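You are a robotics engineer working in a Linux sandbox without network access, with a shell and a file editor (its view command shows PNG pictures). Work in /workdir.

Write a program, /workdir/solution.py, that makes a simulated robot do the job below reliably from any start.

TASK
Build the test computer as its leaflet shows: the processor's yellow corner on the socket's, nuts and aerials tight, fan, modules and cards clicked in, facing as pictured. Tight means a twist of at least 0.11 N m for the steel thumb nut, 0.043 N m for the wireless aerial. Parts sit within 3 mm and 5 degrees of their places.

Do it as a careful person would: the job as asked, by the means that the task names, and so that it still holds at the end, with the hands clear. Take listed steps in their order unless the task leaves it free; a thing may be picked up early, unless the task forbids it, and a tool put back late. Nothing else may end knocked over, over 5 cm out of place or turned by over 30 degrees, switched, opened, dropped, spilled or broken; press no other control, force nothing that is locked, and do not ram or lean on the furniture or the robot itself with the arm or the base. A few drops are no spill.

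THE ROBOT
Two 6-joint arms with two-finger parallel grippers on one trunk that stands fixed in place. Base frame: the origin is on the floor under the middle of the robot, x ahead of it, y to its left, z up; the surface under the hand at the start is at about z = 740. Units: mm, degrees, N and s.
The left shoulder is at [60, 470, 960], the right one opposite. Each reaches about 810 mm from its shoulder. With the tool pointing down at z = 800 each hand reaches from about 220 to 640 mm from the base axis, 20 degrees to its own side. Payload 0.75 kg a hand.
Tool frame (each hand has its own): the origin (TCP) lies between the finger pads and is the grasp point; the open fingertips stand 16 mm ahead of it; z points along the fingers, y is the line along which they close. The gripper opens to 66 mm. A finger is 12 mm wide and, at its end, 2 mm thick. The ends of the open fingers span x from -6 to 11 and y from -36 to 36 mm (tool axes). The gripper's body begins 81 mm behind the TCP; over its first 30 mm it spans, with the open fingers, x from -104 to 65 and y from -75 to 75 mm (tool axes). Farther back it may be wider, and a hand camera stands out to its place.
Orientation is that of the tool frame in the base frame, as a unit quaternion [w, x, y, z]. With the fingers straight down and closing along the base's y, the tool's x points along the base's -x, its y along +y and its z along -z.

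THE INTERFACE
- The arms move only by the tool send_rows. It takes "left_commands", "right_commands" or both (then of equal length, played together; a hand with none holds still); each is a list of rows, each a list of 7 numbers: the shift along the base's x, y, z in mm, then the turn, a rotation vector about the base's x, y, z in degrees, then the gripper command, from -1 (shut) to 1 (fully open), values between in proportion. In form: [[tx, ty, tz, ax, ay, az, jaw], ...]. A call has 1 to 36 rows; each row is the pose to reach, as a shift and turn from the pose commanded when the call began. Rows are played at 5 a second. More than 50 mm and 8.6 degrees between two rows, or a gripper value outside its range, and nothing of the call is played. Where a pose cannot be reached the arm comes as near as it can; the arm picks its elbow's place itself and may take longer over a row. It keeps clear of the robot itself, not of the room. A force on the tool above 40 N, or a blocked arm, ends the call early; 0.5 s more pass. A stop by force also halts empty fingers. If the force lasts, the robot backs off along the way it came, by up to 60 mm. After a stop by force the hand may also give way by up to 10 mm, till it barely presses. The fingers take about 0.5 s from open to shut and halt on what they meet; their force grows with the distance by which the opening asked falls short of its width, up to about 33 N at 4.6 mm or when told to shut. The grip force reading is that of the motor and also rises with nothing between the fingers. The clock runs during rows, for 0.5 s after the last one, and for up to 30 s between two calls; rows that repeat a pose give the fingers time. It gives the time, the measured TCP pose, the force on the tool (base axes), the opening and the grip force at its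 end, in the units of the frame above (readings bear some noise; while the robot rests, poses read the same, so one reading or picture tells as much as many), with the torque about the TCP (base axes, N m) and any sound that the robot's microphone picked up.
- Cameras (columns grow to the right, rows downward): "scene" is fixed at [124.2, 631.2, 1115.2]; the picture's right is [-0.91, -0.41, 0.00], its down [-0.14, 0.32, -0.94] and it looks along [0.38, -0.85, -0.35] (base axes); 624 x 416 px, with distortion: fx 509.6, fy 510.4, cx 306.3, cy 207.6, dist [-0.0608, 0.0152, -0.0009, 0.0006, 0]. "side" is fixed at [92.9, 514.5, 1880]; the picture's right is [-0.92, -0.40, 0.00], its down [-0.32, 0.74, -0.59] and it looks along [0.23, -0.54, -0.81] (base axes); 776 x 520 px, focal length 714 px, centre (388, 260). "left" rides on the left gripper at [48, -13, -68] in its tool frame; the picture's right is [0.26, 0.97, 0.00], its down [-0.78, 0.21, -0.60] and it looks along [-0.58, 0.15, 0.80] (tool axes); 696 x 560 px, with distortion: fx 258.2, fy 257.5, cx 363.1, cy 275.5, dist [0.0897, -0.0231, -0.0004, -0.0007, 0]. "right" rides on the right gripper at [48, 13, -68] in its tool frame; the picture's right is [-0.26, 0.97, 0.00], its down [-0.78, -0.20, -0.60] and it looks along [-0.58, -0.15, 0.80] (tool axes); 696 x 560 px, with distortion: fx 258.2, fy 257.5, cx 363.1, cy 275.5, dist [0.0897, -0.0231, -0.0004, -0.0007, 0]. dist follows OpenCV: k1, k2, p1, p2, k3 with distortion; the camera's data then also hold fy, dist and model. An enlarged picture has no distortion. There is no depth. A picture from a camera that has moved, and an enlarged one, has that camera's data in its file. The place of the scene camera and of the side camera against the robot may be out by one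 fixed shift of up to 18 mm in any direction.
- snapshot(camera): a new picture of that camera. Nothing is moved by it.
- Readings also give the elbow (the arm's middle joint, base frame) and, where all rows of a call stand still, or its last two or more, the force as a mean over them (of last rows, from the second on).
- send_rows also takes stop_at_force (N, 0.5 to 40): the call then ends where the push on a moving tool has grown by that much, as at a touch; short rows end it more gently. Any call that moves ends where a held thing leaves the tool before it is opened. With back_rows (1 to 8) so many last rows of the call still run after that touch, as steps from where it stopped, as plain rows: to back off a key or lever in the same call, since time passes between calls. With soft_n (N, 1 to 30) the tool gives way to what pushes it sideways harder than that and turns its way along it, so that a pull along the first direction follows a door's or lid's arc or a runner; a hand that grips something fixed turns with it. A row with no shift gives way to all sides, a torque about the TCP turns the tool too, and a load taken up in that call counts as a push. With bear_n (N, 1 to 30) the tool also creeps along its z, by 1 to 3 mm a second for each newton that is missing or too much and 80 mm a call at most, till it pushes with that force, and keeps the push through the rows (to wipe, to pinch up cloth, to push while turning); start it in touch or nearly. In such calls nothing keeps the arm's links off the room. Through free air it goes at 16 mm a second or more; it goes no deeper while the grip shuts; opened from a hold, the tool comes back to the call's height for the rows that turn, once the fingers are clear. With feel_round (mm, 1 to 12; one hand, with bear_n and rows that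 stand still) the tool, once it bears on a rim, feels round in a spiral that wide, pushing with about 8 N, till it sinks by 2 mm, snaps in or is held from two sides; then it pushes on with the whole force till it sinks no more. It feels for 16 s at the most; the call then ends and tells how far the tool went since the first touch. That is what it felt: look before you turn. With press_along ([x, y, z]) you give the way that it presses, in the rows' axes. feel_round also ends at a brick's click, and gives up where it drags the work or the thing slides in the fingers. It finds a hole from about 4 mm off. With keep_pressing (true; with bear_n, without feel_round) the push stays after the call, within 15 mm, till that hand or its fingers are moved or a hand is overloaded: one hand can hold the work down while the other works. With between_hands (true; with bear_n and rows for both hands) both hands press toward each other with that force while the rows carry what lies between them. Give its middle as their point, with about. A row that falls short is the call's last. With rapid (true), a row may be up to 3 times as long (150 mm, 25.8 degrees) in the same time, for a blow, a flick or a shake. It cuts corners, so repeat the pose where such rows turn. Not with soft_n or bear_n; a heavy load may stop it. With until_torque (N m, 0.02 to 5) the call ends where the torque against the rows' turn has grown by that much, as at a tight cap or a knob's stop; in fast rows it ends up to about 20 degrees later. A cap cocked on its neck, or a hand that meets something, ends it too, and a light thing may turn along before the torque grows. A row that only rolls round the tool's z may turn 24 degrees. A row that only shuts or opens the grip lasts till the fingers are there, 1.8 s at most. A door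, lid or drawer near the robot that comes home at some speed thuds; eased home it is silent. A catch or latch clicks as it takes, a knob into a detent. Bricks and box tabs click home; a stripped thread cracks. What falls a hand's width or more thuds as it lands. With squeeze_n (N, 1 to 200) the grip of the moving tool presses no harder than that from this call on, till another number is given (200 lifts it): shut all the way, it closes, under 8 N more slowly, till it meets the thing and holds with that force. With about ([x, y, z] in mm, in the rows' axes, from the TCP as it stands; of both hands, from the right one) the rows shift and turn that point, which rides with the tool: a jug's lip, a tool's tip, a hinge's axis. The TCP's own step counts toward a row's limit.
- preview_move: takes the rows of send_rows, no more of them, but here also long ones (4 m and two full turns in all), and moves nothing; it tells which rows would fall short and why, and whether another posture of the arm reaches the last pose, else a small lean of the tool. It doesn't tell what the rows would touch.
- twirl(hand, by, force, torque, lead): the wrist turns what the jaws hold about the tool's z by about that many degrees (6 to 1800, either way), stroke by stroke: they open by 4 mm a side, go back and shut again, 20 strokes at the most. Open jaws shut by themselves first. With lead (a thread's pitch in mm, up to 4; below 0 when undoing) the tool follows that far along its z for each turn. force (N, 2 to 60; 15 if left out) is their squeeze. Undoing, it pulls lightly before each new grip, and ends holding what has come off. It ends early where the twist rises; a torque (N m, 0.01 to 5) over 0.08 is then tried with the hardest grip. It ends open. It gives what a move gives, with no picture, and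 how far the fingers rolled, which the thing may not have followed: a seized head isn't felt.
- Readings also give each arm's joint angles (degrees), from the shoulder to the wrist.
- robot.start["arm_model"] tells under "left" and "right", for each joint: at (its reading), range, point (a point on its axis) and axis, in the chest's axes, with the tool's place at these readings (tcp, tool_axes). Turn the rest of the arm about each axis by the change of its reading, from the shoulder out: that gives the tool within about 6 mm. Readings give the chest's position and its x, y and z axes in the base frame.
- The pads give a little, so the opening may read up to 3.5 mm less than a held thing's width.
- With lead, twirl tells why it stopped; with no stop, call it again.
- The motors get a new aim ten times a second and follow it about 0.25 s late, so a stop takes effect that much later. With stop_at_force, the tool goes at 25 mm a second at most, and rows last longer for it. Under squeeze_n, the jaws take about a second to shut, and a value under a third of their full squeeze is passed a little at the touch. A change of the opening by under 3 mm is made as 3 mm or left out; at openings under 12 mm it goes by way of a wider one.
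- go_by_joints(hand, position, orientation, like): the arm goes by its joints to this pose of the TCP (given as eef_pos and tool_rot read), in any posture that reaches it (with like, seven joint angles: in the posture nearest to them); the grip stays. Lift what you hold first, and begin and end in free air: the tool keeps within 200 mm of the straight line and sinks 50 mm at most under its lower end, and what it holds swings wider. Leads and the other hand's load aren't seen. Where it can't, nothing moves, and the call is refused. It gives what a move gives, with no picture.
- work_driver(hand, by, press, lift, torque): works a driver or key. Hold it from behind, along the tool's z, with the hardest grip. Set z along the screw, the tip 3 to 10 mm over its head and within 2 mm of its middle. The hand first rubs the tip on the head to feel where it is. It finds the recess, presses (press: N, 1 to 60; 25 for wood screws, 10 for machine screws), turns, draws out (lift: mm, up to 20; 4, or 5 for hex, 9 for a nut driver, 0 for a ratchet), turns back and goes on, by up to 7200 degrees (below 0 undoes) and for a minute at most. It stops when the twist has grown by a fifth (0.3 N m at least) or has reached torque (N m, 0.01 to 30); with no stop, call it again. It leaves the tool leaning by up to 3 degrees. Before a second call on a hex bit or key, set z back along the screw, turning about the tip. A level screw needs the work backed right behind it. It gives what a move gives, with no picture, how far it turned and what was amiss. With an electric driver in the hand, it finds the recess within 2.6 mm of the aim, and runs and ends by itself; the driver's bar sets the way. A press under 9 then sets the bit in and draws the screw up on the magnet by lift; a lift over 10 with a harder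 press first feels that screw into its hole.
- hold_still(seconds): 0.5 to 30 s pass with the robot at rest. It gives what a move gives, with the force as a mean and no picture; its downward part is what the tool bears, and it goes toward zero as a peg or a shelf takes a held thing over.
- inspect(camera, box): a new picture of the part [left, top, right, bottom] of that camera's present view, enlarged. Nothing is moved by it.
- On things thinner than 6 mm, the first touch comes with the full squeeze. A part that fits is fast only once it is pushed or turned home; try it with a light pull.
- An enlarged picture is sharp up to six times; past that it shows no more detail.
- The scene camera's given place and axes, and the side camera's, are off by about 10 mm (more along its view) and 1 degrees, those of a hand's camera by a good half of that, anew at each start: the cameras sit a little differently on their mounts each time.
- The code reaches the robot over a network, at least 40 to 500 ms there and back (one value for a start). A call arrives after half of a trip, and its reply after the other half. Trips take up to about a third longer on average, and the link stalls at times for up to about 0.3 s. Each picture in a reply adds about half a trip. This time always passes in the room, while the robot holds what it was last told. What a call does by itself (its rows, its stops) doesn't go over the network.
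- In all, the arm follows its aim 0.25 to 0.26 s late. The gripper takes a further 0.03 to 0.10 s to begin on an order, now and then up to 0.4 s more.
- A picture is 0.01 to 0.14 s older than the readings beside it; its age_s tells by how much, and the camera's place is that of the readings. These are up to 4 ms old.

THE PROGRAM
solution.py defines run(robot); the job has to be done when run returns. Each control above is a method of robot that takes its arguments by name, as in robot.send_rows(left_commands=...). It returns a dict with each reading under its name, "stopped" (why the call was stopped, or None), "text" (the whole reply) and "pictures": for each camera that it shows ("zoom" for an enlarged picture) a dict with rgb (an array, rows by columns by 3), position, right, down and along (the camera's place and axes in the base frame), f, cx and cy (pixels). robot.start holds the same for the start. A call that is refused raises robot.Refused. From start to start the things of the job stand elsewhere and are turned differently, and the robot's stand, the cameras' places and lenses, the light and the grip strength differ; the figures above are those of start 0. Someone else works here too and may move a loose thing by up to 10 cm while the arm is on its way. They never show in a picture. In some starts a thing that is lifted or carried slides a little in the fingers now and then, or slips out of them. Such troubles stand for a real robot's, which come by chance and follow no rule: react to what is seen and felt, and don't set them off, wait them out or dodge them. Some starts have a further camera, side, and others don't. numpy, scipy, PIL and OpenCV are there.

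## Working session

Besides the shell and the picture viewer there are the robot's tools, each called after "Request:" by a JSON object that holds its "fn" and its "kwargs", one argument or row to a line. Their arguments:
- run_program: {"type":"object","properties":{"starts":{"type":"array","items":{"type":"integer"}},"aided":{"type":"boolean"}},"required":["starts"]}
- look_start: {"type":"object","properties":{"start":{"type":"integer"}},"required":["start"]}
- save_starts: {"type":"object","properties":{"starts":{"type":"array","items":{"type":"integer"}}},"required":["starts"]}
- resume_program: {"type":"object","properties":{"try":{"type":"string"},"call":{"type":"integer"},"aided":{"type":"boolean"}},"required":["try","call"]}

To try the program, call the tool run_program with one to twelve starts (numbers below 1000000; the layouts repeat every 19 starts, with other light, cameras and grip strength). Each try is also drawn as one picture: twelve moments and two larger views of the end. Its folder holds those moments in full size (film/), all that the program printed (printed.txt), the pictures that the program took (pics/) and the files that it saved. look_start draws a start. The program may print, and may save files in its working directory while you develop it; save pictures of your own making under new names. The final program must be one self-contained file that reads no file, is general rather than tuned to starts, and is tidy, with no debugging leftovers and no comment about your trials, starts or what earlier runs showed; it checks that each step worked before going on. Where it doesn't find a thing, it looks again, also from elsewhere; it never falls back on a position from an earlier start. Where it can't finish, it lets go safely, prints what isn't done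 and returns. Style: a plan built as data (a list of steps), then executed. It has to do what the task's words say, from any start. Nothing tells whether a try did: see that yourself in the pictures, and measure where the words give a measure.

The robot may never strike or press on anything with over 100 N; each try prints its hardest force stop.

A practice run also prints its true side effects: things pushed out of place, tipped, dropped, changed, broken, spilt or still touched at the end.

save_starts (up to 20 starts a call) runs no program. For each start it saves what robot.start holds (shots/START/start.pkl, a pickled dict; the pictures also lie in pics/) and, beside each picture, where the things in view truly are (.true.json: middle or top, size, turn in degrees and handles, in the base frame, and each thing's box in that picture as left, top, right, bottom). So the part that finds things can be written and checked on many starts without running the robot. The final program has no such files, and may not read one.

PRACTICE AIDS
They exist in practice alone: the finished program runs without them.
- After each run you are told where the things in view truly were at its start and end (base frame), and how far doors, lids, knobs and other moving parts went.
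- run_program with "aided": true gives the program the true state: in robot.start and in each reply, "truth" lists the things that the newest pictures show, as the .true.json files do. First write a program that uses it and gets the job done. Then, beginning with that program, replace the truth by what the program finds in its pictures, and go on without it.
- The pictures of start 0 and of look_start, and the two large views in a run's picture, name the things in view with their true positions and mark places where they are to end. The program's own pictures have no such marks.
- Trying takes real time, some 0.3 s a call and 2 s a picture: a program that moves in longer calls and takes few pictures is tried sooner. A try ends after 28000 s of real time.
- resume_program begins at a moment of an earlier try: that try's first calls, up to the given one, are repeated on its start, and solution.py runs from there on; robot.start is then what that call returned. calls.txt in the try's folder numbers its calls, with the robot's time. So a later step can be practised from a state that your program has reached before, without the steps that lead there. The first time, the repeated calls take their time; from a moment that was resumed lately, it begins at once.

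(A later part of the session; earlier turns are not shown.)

```bash
cd /workdir; ls; ls src data runs; wc -l src/*.py *.py
```

```text
__pycache__
armfit.py
armlib.py
data
dev.py
fb2.py
fb3.py
fb4.py
fitboard.py
kin.py
mapspecks.py
pics
remap.py
runs
sfm.py
sfm2.py
shots
solution.py
src
start0
truths.py
vis.py
data:
board0.pkl
boardpar.pkl
feat.pkl
feat0.pkl
feat9.pkl
featB.pkl
featS.pkl
fing0.pkl
fing9.pkl
fric327.pkl
fric348.pkl
hand0.pkl
hand1.pkl
hand9.pkl
loc.pkl
parts0.pkl
parts2.pkl
ts0.pkl
ts1.pkl
ts2.pkl

runs:
002_start0
003_start0
004_start0
005_start0
006_start0
007_start0
007_start2
008_start0
008_start2
009_start0
009_start9
010_start0
011_start0
011_start3

src:
__pycache__
a_geom.py
b_shape.py
c_view.py
d_fit.py
e_specks.py
   80 src/a_geom.py
  143 src/b_shape.py
  117 src/c_view.py
   26 src/d_fit.py
   72 src/e_specks.py
   26 armfit.py
   11 armlib.py
   50 dev.py
    4 fb2.py
   46 fb3.py
    6 fb4.py
   24 fitboard.py
   37 kin.py
   13 mapspecks.py
   23 remap.py
   46 sfm.py
   46 sfm2.py
   19 solution.py
   16 truths.py
   23 vis.py
  828 total
```

```bash
cd /workdir; cat src/a_geom.py src/b_shape.py src/c_view.py src/d_fit.py src/e_specks.py
```

```text
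import itertools

import cv2
import numpy as np
from scipy.spatial import cKDTree
from scipy.spatial.transform import Rotation

norm = np.linalg.norm


# ---------------------------------------------------------------- geometry

def turn(vector):
    """Rotation matrix of a rotation vector in degrees."""
    return cv2.Rodrigues(np.radians(np.asarray(vector, float)))[0]


def turn_of(matrix):
    """Rotation vector in degrees of the rotation in a matrix or pose."""
    return np.degrees(cv2.Rodrigues(np.ascontiguousarray(matrix[:3, :3]))[0].ravel())


def rx(angle):
    return turn([angle, 0, 0])


def ry(angle):
    return turn([0, angle, 0])


def rz(angle):
    return turn([0, 0, angle])


def pose(place=(0, 0, 0), rotation=None):
    result = np.eye(4)
    result[:3, 3] = place
    if rotation is not None:
        result[:3, :3] = rotation
    return result


def inverse(frame):
    return pose(-frame[:3, :3].T @ frame[:3, 3], frame[:3, :3].T)


def carry(frame, points):
    """Points given in a frame, in that frame's parent."""
    return np.asarray(points, float) @ frame[:3, :3].T + frame[:3, 3]


def shifted(frame, shift):
    return pose(frame[:3, 3] + shift, frame[:3, :3])


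def nudged(frame, step):
    """The frame shifted by step[:3] and turned by step[3:] about its own origin, in its parent's axes."""
    return pose(frame[:3, 3] + step[:3], turn(step[3:]) @ frame[:3, :3])


def offset(start, end):
    """The step by which nudged() takes one frame to the other."""
    return np.r_[end[:3, 3] - start[:3, 3], turn_of(end[:3, :3] @ start[:3, :3].T)]


def apart(one, other):
    """Distance and angle between two frames."""
    step = offset(one, other)
    return norm(step[:3]), norm(step[3:])


def unit(vectors):
    vectors = np.asarray(vectors, float)
    return vectors / np.maximum(norm(vectors, axis=-1, keepdims=True), 1e-9)


def square(matrix):
    """The rotation nearest to a matrix."""
    u, _, v = np.linalg.svd(matrix)
    return u @ v
from a_geom import *


# ---------------------------------------------------------------- shapes

def box(x, y, size_x, size_y, low, high, colour=None):
    return np.array([x, y, (low + high) / 2, size_x / 2, size_y / 2, (high - low) / 2, 0]), colour


def rod(x, y, diameter, low, high, colour=None):
    return np.array([x, y, (low + high) / 2, diameter / 2, diameter / 2, (high - low) / 2, 1]), colour


def patch(axis, level, corners, colour=None, side=1):
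    """A flat mark on the face across an axis; the corners give the two other coordinates."""
    return np.insert(np.array(corners, float), axis, level, axis=1), side * np.eye(3)[axis], colour


def oblong(u, v, size_u, size_v):
    return [(u + a * size_u / 2, v + b * size_v / 2) for a, b in ((-1, -1), (1, -1), (1, 1), (-1, 1))]


def ring(u, v, diameter):
    angles = np.linspace(0, 2 * np.pi, int(np.clip(2.5 * diameter, 14, 48)), endpoint=False)
    return np.c_[u + diameter / 2 * np.cos(angles), v + diameter / 2 * np.sin(angles)]


def depth_in(solids, points):
    """Signed distance of each point to each solid (negative inside)."""
    local = np.abs(points[:, None] - solids[:, :3])
    beyond = local - solids[:, 3:6]
    rods = solids[:, 6] > 0
    if rods.any():
        beyond[:, rods, 0] = np.hypot(local[:, rods, 0], local[:, rods, 1]) - solids[rods, 3]
        beyond[:, rods, 1] = -1e3
    return norm(np.maximum(beyond, 0), axis=2) + np.minimum(beyond.max(2), 0)


def hides(solids, eye, points, margin=-0.25):
    """Which points the solids, grown by a margin, hide from the eye."""
    ray = eye - points
    ray = np.where(np.abs(ray) < 1e-6, 1e-6, ray)[:, None].astype(np.float32)
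    start = (points[:, None] - solids[:, :3]).astype(np.float32)
    half = np.maximum(solids[:, 3:6] + margin, 0.01).astype(np.float32)
    middle, width = -start / ray, half / np.abs(ray)
    enter, leave = middle - width, middle + width
    rods = solids[:, 6] > 0
    if rods.any():
        flat, across = start[:, rods, :2], ray[..., :2]
        length = (across ** 2).sum(2)
        nearest = -(flat * across).sum(2) / length
        chord = half[rods, 0] ** 2 - ((flat + nearest[..., None] * across) ** 2).sum(2)
        chord = np.sign(chord) * np.sqrt(np.abs(chord) / length)
        enter[:, rods, 0], leave[:, rods, 0] = nearest - chord, nearest + chord
    return (np.maximum(enter.max(2), 0) < np.minimum(leave.min(2), 1)).any(1)


class Shape:
    """Boxes and upright rods with flat marks on them, sampled along their edges and over their faces."""

    def __init__(self, solids, marks=(), spacing=2.5, rounding=0.0):
        self.solids = np.array([solid for solid, _ in solids])
        self.spacing, self.rounding = spacing, rounding
        self.low = (self.solids[:, :3] - self.solids[:, 3:6]).min(0)
        self.high = (self.solids[:, :3] + self.solids[:, 3:6]).max(0)
        self.middle, self.radius = (self.low + self.high) / 2, norm(self.high - self.low) / 2
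        edges, faces, self.flanks = [], [], []
        for solid, colour in solids:
            (self._add_rod if solid[6] else self._add_box)(solid[:3], solid[3:6], colour, edges, faces)
        self.points = np.vstack([face[0] for face in faces])
        self.normals = np.vstack([np.broadcast_to(face[1], face[0].shape) for face in faces])
        self.colours = np.concatenate([[face[2] or ""] * len(face[0]) for face in faces]).astype("U8")
        for corners, normal, colour in marks:
            self._add_mark(corners, normal, colour, edges)
        outside = depth_in(self.solids, self.points + 0.3 * self.normals).min(1) > 0
        self.points, self.normals, self.colours = self.points[outside], self.normals[outside], self.colours[outside]
        self.edges = np.vstack(edges)
        self.skin = np.vstack([self.points, self.edges[:, 0]])

    def _line(self, start, end, one, other):
        """Rows of point, direction and the normals of the two faces that meet there."""
        count = max(1, int(round(norm(end - start) / self.spacing)))
        points = start + np.outer((np.arange(count) + 0.5) / count, end - start)
        return np.stack(np.broadcast_arrays(points, unit(end - start), one, other), 1)

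    def _spread(self, half):
        count = max(1, int(round(half / self.spacing)))
        return ((np.arange(count) + 0.5) / count * 2 - 1) * half

    def _add_box(self, middle, half, colour, edges, faces):
        for axis in range(3):
            along, one, other = np.roll(np.eye(3), -axis, 0)
            for a, b in itertools.product((-1, 1), repeat=2):
                corner = middle + (a * one + b * other) * half
                edges.append(self._line(corner - along * half, corner + along * half, a * one, b * other))
            grid = np.array([u * one + v * other for u in self._spread(half @ one) for v in self._spread(half @ other)])
            faces += [(middle + side * along * half + grid, side * along, colour) for side in (-1, 1)]

    def _add_rod(self, middle, half, colour, edges, faces):
        up = np.array([0, 0, 1.0])
        out = np.insert(unit(ring(0, 0, 2 * half[0])), 2, 0, axis=1)
        for side in (-1, 1):
            end = middle + side * up * half
            edges.append(np.stack(np.broadcast_arrays(end + out * half[0], np.cross(up, out), out, side * up), 1))
            faces.append((end + out[::3] * half[0] * 0.7, side * up, colour))
        faces += [(middle + level * up + out[::2] * half[0], out[::2], colour) for level in self._spread(half[2])]
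        self.flanks.append((self._line(middle - up * half, middle + up * half, up, up), half[0]))

    def _add_mark(self, corners, normal, colour, edges):
        edges += [self._line(a, b, normal, normal) for a, b in zip(corners, np.roll(corners, -1, 0))]
        inward = np.cross(normal, np.roll(corners, -1, 0) - corners)
        inward *= np.sign((corners.mean(0) - corners[0]) @ inward[0])
        on_face = np.abs((self.points - corners[0]) @ normal) < 0.8
        within = (((self.points[:, None] - corners) * unit(inward)).sum(2) > -1).all(1)
        keep = ~(on_face & within)
        inner = corners.mean(0) + np.concatenate([(corners - corners.mean(0))[::1 + len(corners) // 8] * share
                                                  for share in (0.3, 0.6)])
        self.points = np.vstack([self.points[keep], inner])
        self.normals = np.vstack([self.normals[keep], np.broadcast_to(normal, inner.shape)])
        self.colours = np.concatenate([self.colours[keep], [colour or ""] * len(inner)])

    def outline(self, eye):
        """Points and directions of the edges that an eye sees, and which of them lie on the silhouette."""
        edges = [self.edges]
        for line, radius in self.flanks:
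            toward = (eye - line[0, 0]) * [1, 1, 0]
            share = radius / max(norm(toward), radius + 1e-3)
            for side in (-1, 1):
                out = unit(toward) * share + side * np.cross([0, 0, 1], unit(toward)) * np.sqrt(1 - share ** 2)
                edges.append(np.stack(np.broadcast_arrays(line[:, 0] + radius * out, line[:, 1],
                                                          unit(toward), -unit(toward)), 1))
        points, along, one, other = np.vstack(edges).transpose(1, 0, 2)
        ray = unit(eye - points)
        facing = np.stack([(one * ray).sum(1), (other * ray).sum(1)])
        rim = facing.min(0) < 0.02
        seen = facing.max(0) > 0.03
        seen[seen] = ~hides(self.solids, eye, points[seen])
        if self.rounding:
            out = unit(np.cross(along, ray))
            out *= np.sign((out * (one + other)).sum(1, keepdims=True))
            corner = np.abs((one * other).sum(1, keepdims=True)) < 0.5
            points = points + corner * self.rounding * (np.where(rim[:, None], out, unit(one + other)) - one - other)
        return points[seen], along[seen], rim[seen]
from b_shape import *


# ---------------------------------------------------------------- pictures and fitting

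def sample(image, pixels):
    pixels = np.asarray(pixels, np.float32)
    flat = pixels.reshape(-1, 2)
    padded = np.resize(flat, (-(-len(flat) // 1024), 1024, 2))
    values = cv2.remap(image, padded, None, cv2.INTER_LINEAR, borderMode=cv2.BORDER_REPLICATE)
    return values.reshape(-1, *image.shape[2:])[:len(flat)].reshape(*pixels.shape[:-1], *image.shape[2:])


class View:
    """A picture with its lens, the pose of its camera and the pixels that the fingers leave free."""

    def __init__(self, picture, camera):
        self.camera = camera
        self.rgb = picture["rgb"]
        self.focal = np.array([picture["f"], picture.get("fy", picture["f"])], float)
        self.centre = np.array([picture["cx"], picture["cy"]], float)
        self.lens = np.array(picture.get("dist", np.zeros(5)), float)
        self.size = np.array(self.rgb.shape[1::-1])
        self.free = np.ones(self.rgb.shape[:2], np.float32)
        self.smooth = cv2.GaussianBlur(self.rgb.astype(np.float32), (0, 0), 0.7)

    def pixels(self, local):
        """Pixels of points that are given in the camera's frame."""
        depth = np.maximum(local[..., 2], 1e-3)
        x, y = local[..., 0] / depth, local[..., 1] / depth
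        if self.lens.any():
            k1, k2, p1, p2, k3 = self.lens
            r = np.minimum(x * x + y * y, 3.2)
            grow = 1 + r * (k1 + r * (k2 + r * k3))
            x, y = (x * grow + 2 * p1 * x * y + p2 * (r + 2 * x * x), y * grow + p1 * (r + 2 * y * y) + 2 * p2 * x * y)
        return np.clip(np.stack([x, y], -1) * self.focal + self.centre, -1e4, 1e4)

    def project(self, points):
        return self.pixels(carry(inverse(self.camera), points))

    def rays(self, pixels):
        """Directions, in the world, in which pixels look."""
        flat = (np.asarray(pixels, float).reshape(-1, 2) - self.centre) / self.focal
        guess = flat.copy()
        for _ in range(12 if self.lens.any() else 0):
            guess += 0.9 * (flat - (self.pixels(np.c_[guess, np.ones(len(guess))]) - self.centre) / self.focal)
        return unit(np.c_[guess, np.ones(len(guess))]) @ self.camera[:3, :3].T

    def on_level(self, pixels, level):
        rays = self.rays(pixels)
        return self.camera[:3, 3] + rays * ((level - self.camera[2, 3]) / np.minimum(rays[:, 2], -1e-3))[:, None]

    def shows(self, pixels, border=3):
        inside = ((pixels >= border) & (pixels < self.size - 1 - border)).all(-1)
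        return inside & (sample(self.free, pixels) > 0.9) if inside.any() else inside

    def slopes(self, frame, points):
        """Pixels of a frame's points, and how they move as the frame is nudged."""
        to_camera = inverse(self.camera)
        lever = points @ frame[:3, :3].T
        local = carry(to_camera, lever + frame[:3, 3])
        pixels = self.pixels(local)
        by_shift = np.stack([self.pixels(local + 0.01 * axis) - pixels for axis in to_camera[:3, :3].T], -1) / 0.01
        return pixels, np.concatenate([by_shift, np.radians(np.cross(lever[:, None], by_shift))], -1)


class Edges:
    """The steps in brightness or colour that lie across a shape's edges in one view."""

    def __init__(self, view, shape, frame, reach, others=()):
        eye = view.camera[:3, 3]
        points, along, rim = shape.outline(carry(inverse(frame), eye))
        world = carry(frame, points)
        pixels = view.project(world)
        tangent = view.project(world + 0.1 * along @ frame[:3, :3].T) - pixels
        scale = view.focal[0] / norm(world - eye, axis=1)
        keep = view.shows(pixels) & (norm(tangent, axis=1) > 0.025 * scale)
        for solids, place in others:
            if keep.any():
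                back = inverse(place)
                keep[keep] = ~hides(solids, carry(back, eye), carry(back, world[keep]))
        self.view, self.points, self.rim, self.pixels = view, points[keep], rim[keep], pixels[keep]
        self.count = keep.sum()
        if not self.count:
            return
        self.scale = np.median(scale[keep])
        tangent = unit(tangent[keep])
        self.normals = tangent[:, ::-1] * [1, -1]
        self.weights = self._uncrowded(tangent)
        span = np.ceil(np.clip(reach * self.scale, 2, 60)) + 2
        steps = np.arange(-span, span + 0.1, 0.5)
        line = self.pixels[:, None] + steps[:, None] * self.normals[:, None]
        wide = np.clip(0.3 * shape.spacing * self.scale, 0.7, 2.5)
        profile = sum(sample(view.smooth, line + side * wide * tangent[:, None]) for side in (-1, 0, 1)) / 3
        rise = np.sqrt(((profile[:, 3:] - profile[:, :-3]) ** 2).mean(2))
        before, here, after = rise[:, :-2], rise[:, 1:-1], rise[:, 2:]
        peak = (here > before) & (here >= after) & view.shows(line[:, 2:-3], 1)
        self.places = steps[2:-3] + 0.25 + 0.25 * (before - after) / np.minimum(before + after - 2 * here, -1e-6)
        contrast = np.maximum(here - 1.2, 0) / (2.5 + 0.03 * profile[:, 2:-3].mean(2))
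        self.strength = peak * contrast / (1 + contrast)

    def _uncrowded(self, tangent):
        """Less weight for edges that run too close beside each other to be told apart."""
        weights = np.ones(self.count)
        one, other = cKDTree(self.pixels).query_pairs(6, output_type="ndarray").T
        across = np.abs(((self.pixels[one] - self.pixels[other]) * self.normals[one]).sum(1))
        close = (across > 0.6) & (across < 3) & (np.abs((tangent[one] * tangent[other]).sum(1)) > 0.97)
        weights[one[close]] = weights[other[close]] = 0.25
        return weights

    def match(self, frame, spread):
        """For each edge point: the way to its likeliest step, that step's worth, and the point's slopes."""
        pixels, slopes = self.view.slopes(frame, self.points)
        way = self.places - ((pixels - self.pixels) * self.normals).sum(1, keepdims=True)
        worth = self.strength * np.exp(-0.5 * (way / max(spread * self.scale, 0.9)) ** 2)
        best = np.arange(self.count), worth.argmax(1)
        return way[best], worth[best], (slopes * self.normals[..., None]).sum(1)
from c_view import *


def trust(shift, angle):
    """Information matrix of a pose that is known to so many millimetres and degrees."""
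    return np.diag(1 / np.r_[np.broadcast_to(shift, 3), np.broadcast_to(angle, 3)] ** 2.0)


def fit(shape, frame, views, spreads=(3, 2, 1.2, 0.7, 0.4), prior=None, others=()):
    """Moves a shape till its edges lie on those in the views; gives frame, edge support and information."""
    aim, belief = prior or (frame, trust(30, 30))
    support, information = 0.0, belief
    for spread in spreads:
        found = [edges for edges in (Edges(view, shape, frame, 2.5 * spread, others) for view in views) if edges.count]
        for _ in range(3 if found else 0):
            information, pull, worths = belief.copy(), belief @ offset(frame, aim), []
            for edges in found:
                way, worth, slopes = edges.match(frame, spread)
                noise = max(0.5, 0.35 * spread * edges.scale)
                weight = edges.weights * worth / (noise ** 2 + way ** 2) * 0.3
                information += slopes.T @ (slopes * weight[:, None])
                pull += slopes.T @ (weight * way)
                worths.append(worth)
            frame = nudged(frame, np.linalg.solve(information, pull))
            support = np.concatenate(worths).mean()
    return frame, support, information
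from d_fit import *
PCB = 22.0


def specks_in(view, margin):
    """Pixels of the small bright marks on the level of the circuit board."""
    density = 2.5
    x, y = np.meshgrid(np.arange(-118 - margin, 118 + margin, 1 / density),
                       np.arange(-112 - margin, 142 + margin, 1 / density))
    plane = np.stack([x, y, np.full_like(x, PCB)], -1)
    pixels = view.project(plane).astype(np.float32)
    red = cv2.remap(view.smooth[..., 0], pixels, None, cv2.INTER_LINEAR)
    bump = cv2.GaussianBlur(red, (0, 0), 1.3) - cv2.GaussianBlur(red, (0, 0), 3.2)
    rows, columns = np.nonzero(((bump == cv2.dilate(bump, np.ones((9, 9)))) & (bump > 3.5))[8:-8, 8:-8])
    ray = plane[rows + 8, columns + 8] - view.camera[:3, 3]
    sharp = (ray ** 2).sum(1) < 2.2 * view.focal[0] * np.abs(ray[:, 2])
    sharp &= view.shows(pixels[rows + 8, columns + 8], 5)
    rows, columns = rows[sharp], columns[sharp]
    window = np.lib.stride_tricks.sliding_window_view(red, (17, 17))[rows, columns]
    down, right = np.mgrid[-8:9, -8:9]
    radius = np.hypot(down, right)
    border = window[:, (radius > 6.5) & (radius < 8.3)]
    ground = np.median(border, 1)
    height = window[:, 8, 8] - ground
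    alone = (np.percentile(np.abs(border - ground[:, None]), 88, axis=1) < 0.27 * height) & (height > 10)
    mass = np.maximum(window - (ground + 0.35 * height)[:, None, None], 0)[alone] * (radius < 6)
    shift = np.stack([(mass * right).sum((1, 2)), (mass * down).sum((1, 2)), np.zeros(len(mass))], 1)
    return view.project(plane[rows + 8, columns + 8][alone] + shift / mass.sum((1, 2))[:, None] / density)


def settle_on_specks(view, pixels, frame, belief, gates):
    """Fits the board's frame to the specks that lie within each gate in turn."""
    aim, pairs = frame, np.zeros(0, int)
    for gate in gates:
        expected, slopes = view.slopes(frame, SPECKS)
        scale = view.focal[0] / norm(carry(frame, SPECKS) - view.camera[:3, 3], axis=1)
        gap, nearest = cKDTree(pixels).query(expected)
        pairs = np.nonzero(gap < np.maximum(gate * scale, 0.9))[0]
        miss = pixels[nearest[pairs]] - expected[pairs]
        weight = np.repeat(1 / (np.maximum(0.2, 0.2 * gate * scale[pairs]) ** 2 + 0.5 * (miss ** 2).sum(1)), 2)
        slopes = slopes[pairs].reshape(-1, 6)
        information = belief + slopes.T @ (slopes * weight[:, None])
        pull = belief @ offset(frame, aim) + slopes.T @ (weight * miss.ravel())
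        frame = nudged(frame, np.linalg.solve(information, pull))
    return frame, len(pairs), information


def board_by_specks(view, shift, angle, tries=150):
    """Where the board seems to lie if the camera is out by about so much; None where too few specks agree."""
    pixels = specks_in(view, min(2.5 * shift, 120))
    if len(pixels) < 7:
        return None
    eye, random, best = view.camera[:3, 3], np.random.default_rng(0), (None, 0, None)
    rays = view.rays(pixels)
    for attempt in range(tries):
        wobble = random.normal(size=4) * min(1, attempt / 15)
        swing = turn(wobble[:3] * angle)
        tipped = rays @ swing.T
        lifted = eye + [0, 0, wobble[3] * min(shift, 12)]
        spots = (lifted + tipped * ((PCB - lifted[2]) / np.minimum(tipped[:, 2:], -0.05)))[:, :2]
        votes = (SPECKS[:, None, :2] - spots).reshape(-1, 2)
        votes = votes[norm(votes, axis=1) < 3 * shift + 4 * angle]
        if len(votes) < 7:
            continue
        slide = votes[cKDTree(votes).query_ball_point(votes, 1.8, return_length=True).argmax()]
        camera = pose(lifted + np.r_[slide, 0], swing @ view.camera[:3, :3])
        result = settle_on_specks(view, pixels, view.camera @ inverse(camera), trust(20, 5),
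                                  (2.5, 2.5, 2, 1.5, 1, 0.6, 0.4))
        best = max(best, result, key=lambda found: found[1])
        if best[1] >= max(9, min(0.5 * len(pixels), 22)):
            break
    return best if best[1] >= 9 else None
```

```bash
cd /workdir; cat solution.py kin.py armlib.py dev.py
```

```text
import sys,pickle,time;sys.path.insert(0,'/workdir')
from dev import *
import kin
def run(robot):
    log=[];rng=np.random.default_rng(1)
    for h in ('right','left'):
      S=kin.SG[h]
      for p,R in (([450,-130*S,950],kin.down(40*S,20,40*S)),([350,-380*S,930],kin.down(0)),([520,-50*S,1000],kin.down(40*S,45,40*S)),([380,-200*S,1000],kin.down(90*S,80,90*S)),([400,-250*S,950],kin.down(30*S,30,-40*S))):
        C=pose(p,R)
        try: r=robot.go_by_joints(hand=h,position=p,orientation=kin.quat(R))
        except robot.Refused: continue
        q0=np.delete(r[h+'_joint angles'],2);q0=min(kin.ik(h,C),key=lambda q:norm(q-q0))
        for k in range(24):
            q=q0+rng.uniform(-1,1,6)*[2,1.5,2,3,3,4] if k%2==0 else q+rng.uniform(-1,1,6)*.7
            N=kin.fk(h,q);d=offset(C,N)
            r=robot.send_rows(**{h+'_commands':[list(d*f)+[1] for f in (.33,.66,1,1,1)]});C=N
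            log.append(dict(h=h,q=q,k=k,r=r))
      robot.go_by_joints(hand=h,position=[300,-450*S,1050],orientation=[0,0,1,0])
    pickle.dump(log,open(f'/workdir/data/fric{int(robot.start["left_eef_pos"][0])}.pkl','wb'))
import numpy as np
from scipy.spatial.transform import Rotation as Rot
def Rz(a):
    c,s=np.cos(np.radians(a)),np.sin(np.radians(a));return np.array([[c,-s,0],[s,c,0],[0,0,1.]])
def Ry(a):
    c,s=np.cos(np.radians(a)),np.sin(np.radians(a));return np.array([[c,0,s],[0,1.,0],[-s,0,c]])
def Rx(a):
    c,s=np.cos(np.radians(a)),np.sin(np.radians(a));return np.array([[1.,0,0],[0,c,-s],[0,s,c]])
def pose(R=None,p=(0,0,0)):
    T=np.eye(4)
    if R is not None:T[:3,:3]=R
    T[:3,3]=p;return T
def inv(T): return pose(T[:3,:3].T,-T[:3,:3].T@T[:3,3])
SG={'left':-1,'right':1}
def fk(h,q):
    s=SG[h];q=[q[i] for i in (0,1,3,4,5,6)] if len(q)==7 else q
    R=Rz(s*q[0])@Ry(q[1]);p=np.array([60,-s*470,960.])+R@[60,0,300]
    R=R@Ry(q[2]);p=p+R@[0,0,300]
    R=R@Rz(s*q[3])@Ry(q[4])@Rz(s*q[5]);return pose(R,p+R@[0,0,200])
def read(r,h):
    w,x,y,z=r[h+'_tool_rot'];return pose(Rot.from_quat([x,y,z,w]).as_matrix(),r[h+'_eef_pos'])
def quat(R):
    x,y,z,w=Rot.from_matrix(R).as_quat();return [w,x,y,z]
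def rv(R): return np.degrees(Rot.from_matrix(R).as_rotvec())
def down(yaw=0,tilt=0,az=0):
    return Rz(az)@Ry(-tilt)@Rz(yaw-az)@Ry(180)
LIM=np.array([[-175,175],[-104,70],[2,178],[-175,175],[-105,126],[-175,175.]])
def ik(h,T):
    s=SG[h];w=T[:3,3]-200*T[:3,2]-[60,-s*470,960];r=np.hypot(w[0],w[1]);d=np.linalg.norm(w);a=np.hypot(60,300)
    if d>a+299:return []
    q1=np.degrees(np.arctan2(w[1],w[0]));up=np.degrees(np.arctan2(r,w[2])-np.arccos((a*a+d*d-9e4)/(2*a*d)))
    el=180-np.degrees(np.arccos((a*a+9e4-d*d)/(600*a)));q2=up-11.31;q4=el+11.31
    M=(Rz(q1)@Ry(q2+q4)).T@T[:3,:3];out=[]
    for k in (1,-1):
        q=np.array([s*q1,q2,q4,s*np.degrees(np.arctan2(k*M[1,2],k*M[0,2])),k*np.degrees(np.arccos(np.clip(M[2,2],-1,1))),s*np.degrees(np.arctan2(k*M[2,1],-k*M[2,0]))])
        if (q>LIM[:,0]).all() and (q<LIM[:,1]).all():out.append(q)
    return out
from dev import *
import kin
from scipy.optimize import least_squares
def chain(h,q):
    s=kin.SG[h];R=rz(s*q[0]);p=np.array([60,-s*470,960.]);A=[(p,s*R[:,2]),(p,R[:,1])]
    R=R@ry(q[1]);p=p+R@[60,0,300];A.append((p,R[:,1]));R=R@ry(q[2]);p=p+R@[0,0,300];A.append((p,s*R[:,2]));R=R@rz(s*q[3]);A.append((p,R[:,1]));R=R@ry(q[4]);A.append((p,s*R[:,2]));R=R@rz(s*q[5])
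    return pose(p+R@[0,0,200],R),A
def grav(h,q):
    T,A=chain(h,q);w=A[3][0];e=A[2][0];s=A[0][0]
    m=[(.8,(s+e)/2,2),(.9,(e+w)/2,3),(.9,w+100*T[:3,2],6)]
    return np.array([sum(mass*9.81e-3*np.cross(c-A[j][0],[0,0,-1])@A[j][1] for mass,c,k in m if j<k) for j in range(6)])
import sys,pickle;sys.path[:0]=['/workdir/src','/workdir']
from d_fit import *
from vis import sheet
import b_shape
np.set_printoptions(precision=2,suppress=True,linewidth=170)
def campose(c): return pose(c['position'],square(np.stack([c['right'],c['down'],c['along']],1)))
def draw(v,items,k=2,gain=1.3,crop=None):
    im=np.ascontiguousarray(cv2.resize((255*(v.rgb/255.)**(1/gain)).astype(np.uint8),None,fx=k,fy=k,interpolation=cv2.INTER_CUBIC));allp=[]
    for sh,X in items:
        P,_,_=sh.outline(carry(inverse(X),v.camera[:3,3]));u=(v.project(carry(X,P))+.5)*k-.5;allp.append(u)
        for p in u: cv2.circle(im,(int(p[0]*16),int(p[1]*16)),14,(255,0,255),-1,cv2.LINE_AA,4)
    if crop is not None:
        u=np.vstack(allp);c=(u.min(0)+u.max(0))/2;h=max((u.max(0)-u.min(0))*[.5,.625])*crop
        im=cv2.getRectSubPix(im,(int(2*min(h,900)),int(1.6*min(h,900))),(float(c[0]),float(c[1])))
    return im
def vortho(v,x0,x1,y0,y1,z,s):
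    X,Y=np.meshgrid(x1-np.arange(int((x1-x0)*s))/s,y1-np.arange(int((y1-y0)*s))/s,indexing='ij')
    return sample(v.rgb,v.project(np.stack([X,Y,np.full_like(X,z)],-1)))
class Wire(Shape):
    def _spread(self,half): return np.zeros(1)
def pfit(make,par,views,fixed=(),reach=3,rounds=(2,1.2,.8,.5,.3,.3),frames=None,freeposes=False,verbose=True):
    """fit shape parameters; frames: per-view pose of shape (free if freeposes)"""
    par=dict(par);names=[k for k in par if k not in fixed]
    frames=frames or [np.eye(4)]*len(views)
    for sp in rounds:
        sh=make(par);pert=[make({**par,k:par[k]+.01}) for k in names];n=len(names)
        H=np.eye(n)*.05;g=np.zeros(n);st=[];keep=[]
        for vi,v in enumerate(views):
            X=frames[vi];e=Edges(v,sh,X,sp*2.5)
            if e.count<10: keep.append(None);continue
            way,w,J6=e.match(X,sp);w=w*e.weights/(1+(way/max(.6,.4*sp*e.scale))**2);eye=carry(inverse(X),v.camera[:3,3]);J=np.zeros((e.count,n))
            real=b_shape.hides;b_shape.hides=lambda s,e,p:np.zeros(len(p),bool)
            Q0=sh.outline(eye)[0];i0=cKDTree(Q0).query(e.points)[1]
            for j,p in enumerate(pert):
                Q=p.outline(eye)[0];i=i0 if len(Q)==len(Q0) else cKDTree(Q).query(e.points)[1]
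                dq=Q[i]-e.points;dq[norm(dq,axis=1)>.05]=0
                J[:,j]=(J6[:,:3]*(dq@X[:3,:3].T)).sum(1)/.01
            b_shape.hides=real
            A=J.T@(J*w[:,None]);b=J.T@(w*way)
            if freeposes:
                C=np.linalg.inv(J6.T@(J6*w[:,None])+np.eye(6)*.01);B=J.T@(J6*w[:,None]);c=J6.T@(w*way);A=A-B@C@B.T;b=b-B@C@c;keep.append((C,B,c))
            H+=A;g+=b;st.append((w.sum()/e.weights.sum(),np.sqrt((w*way**2).sum()/w.sum())))
        d=np.linalg.solve(H,g)
        for k,x in zip(names,d):par[k]+=x
        if freeposes:
            for vi,k in enumerate(keep):
                if k: frames[vi]=nudged(frames[vi],k[0]@(k[2]-k[1].T@d))
    sd=np.sqrt(np.diag(np.linalg.inv(H)))
    if verbose: print(np.mean(st,0),' '.join(f'{k}={par[k]:.2f}'+(f'(±{s:.1f})' if s>.15 else '') for k,s in zip(names,sd)))
    return par,frames
```

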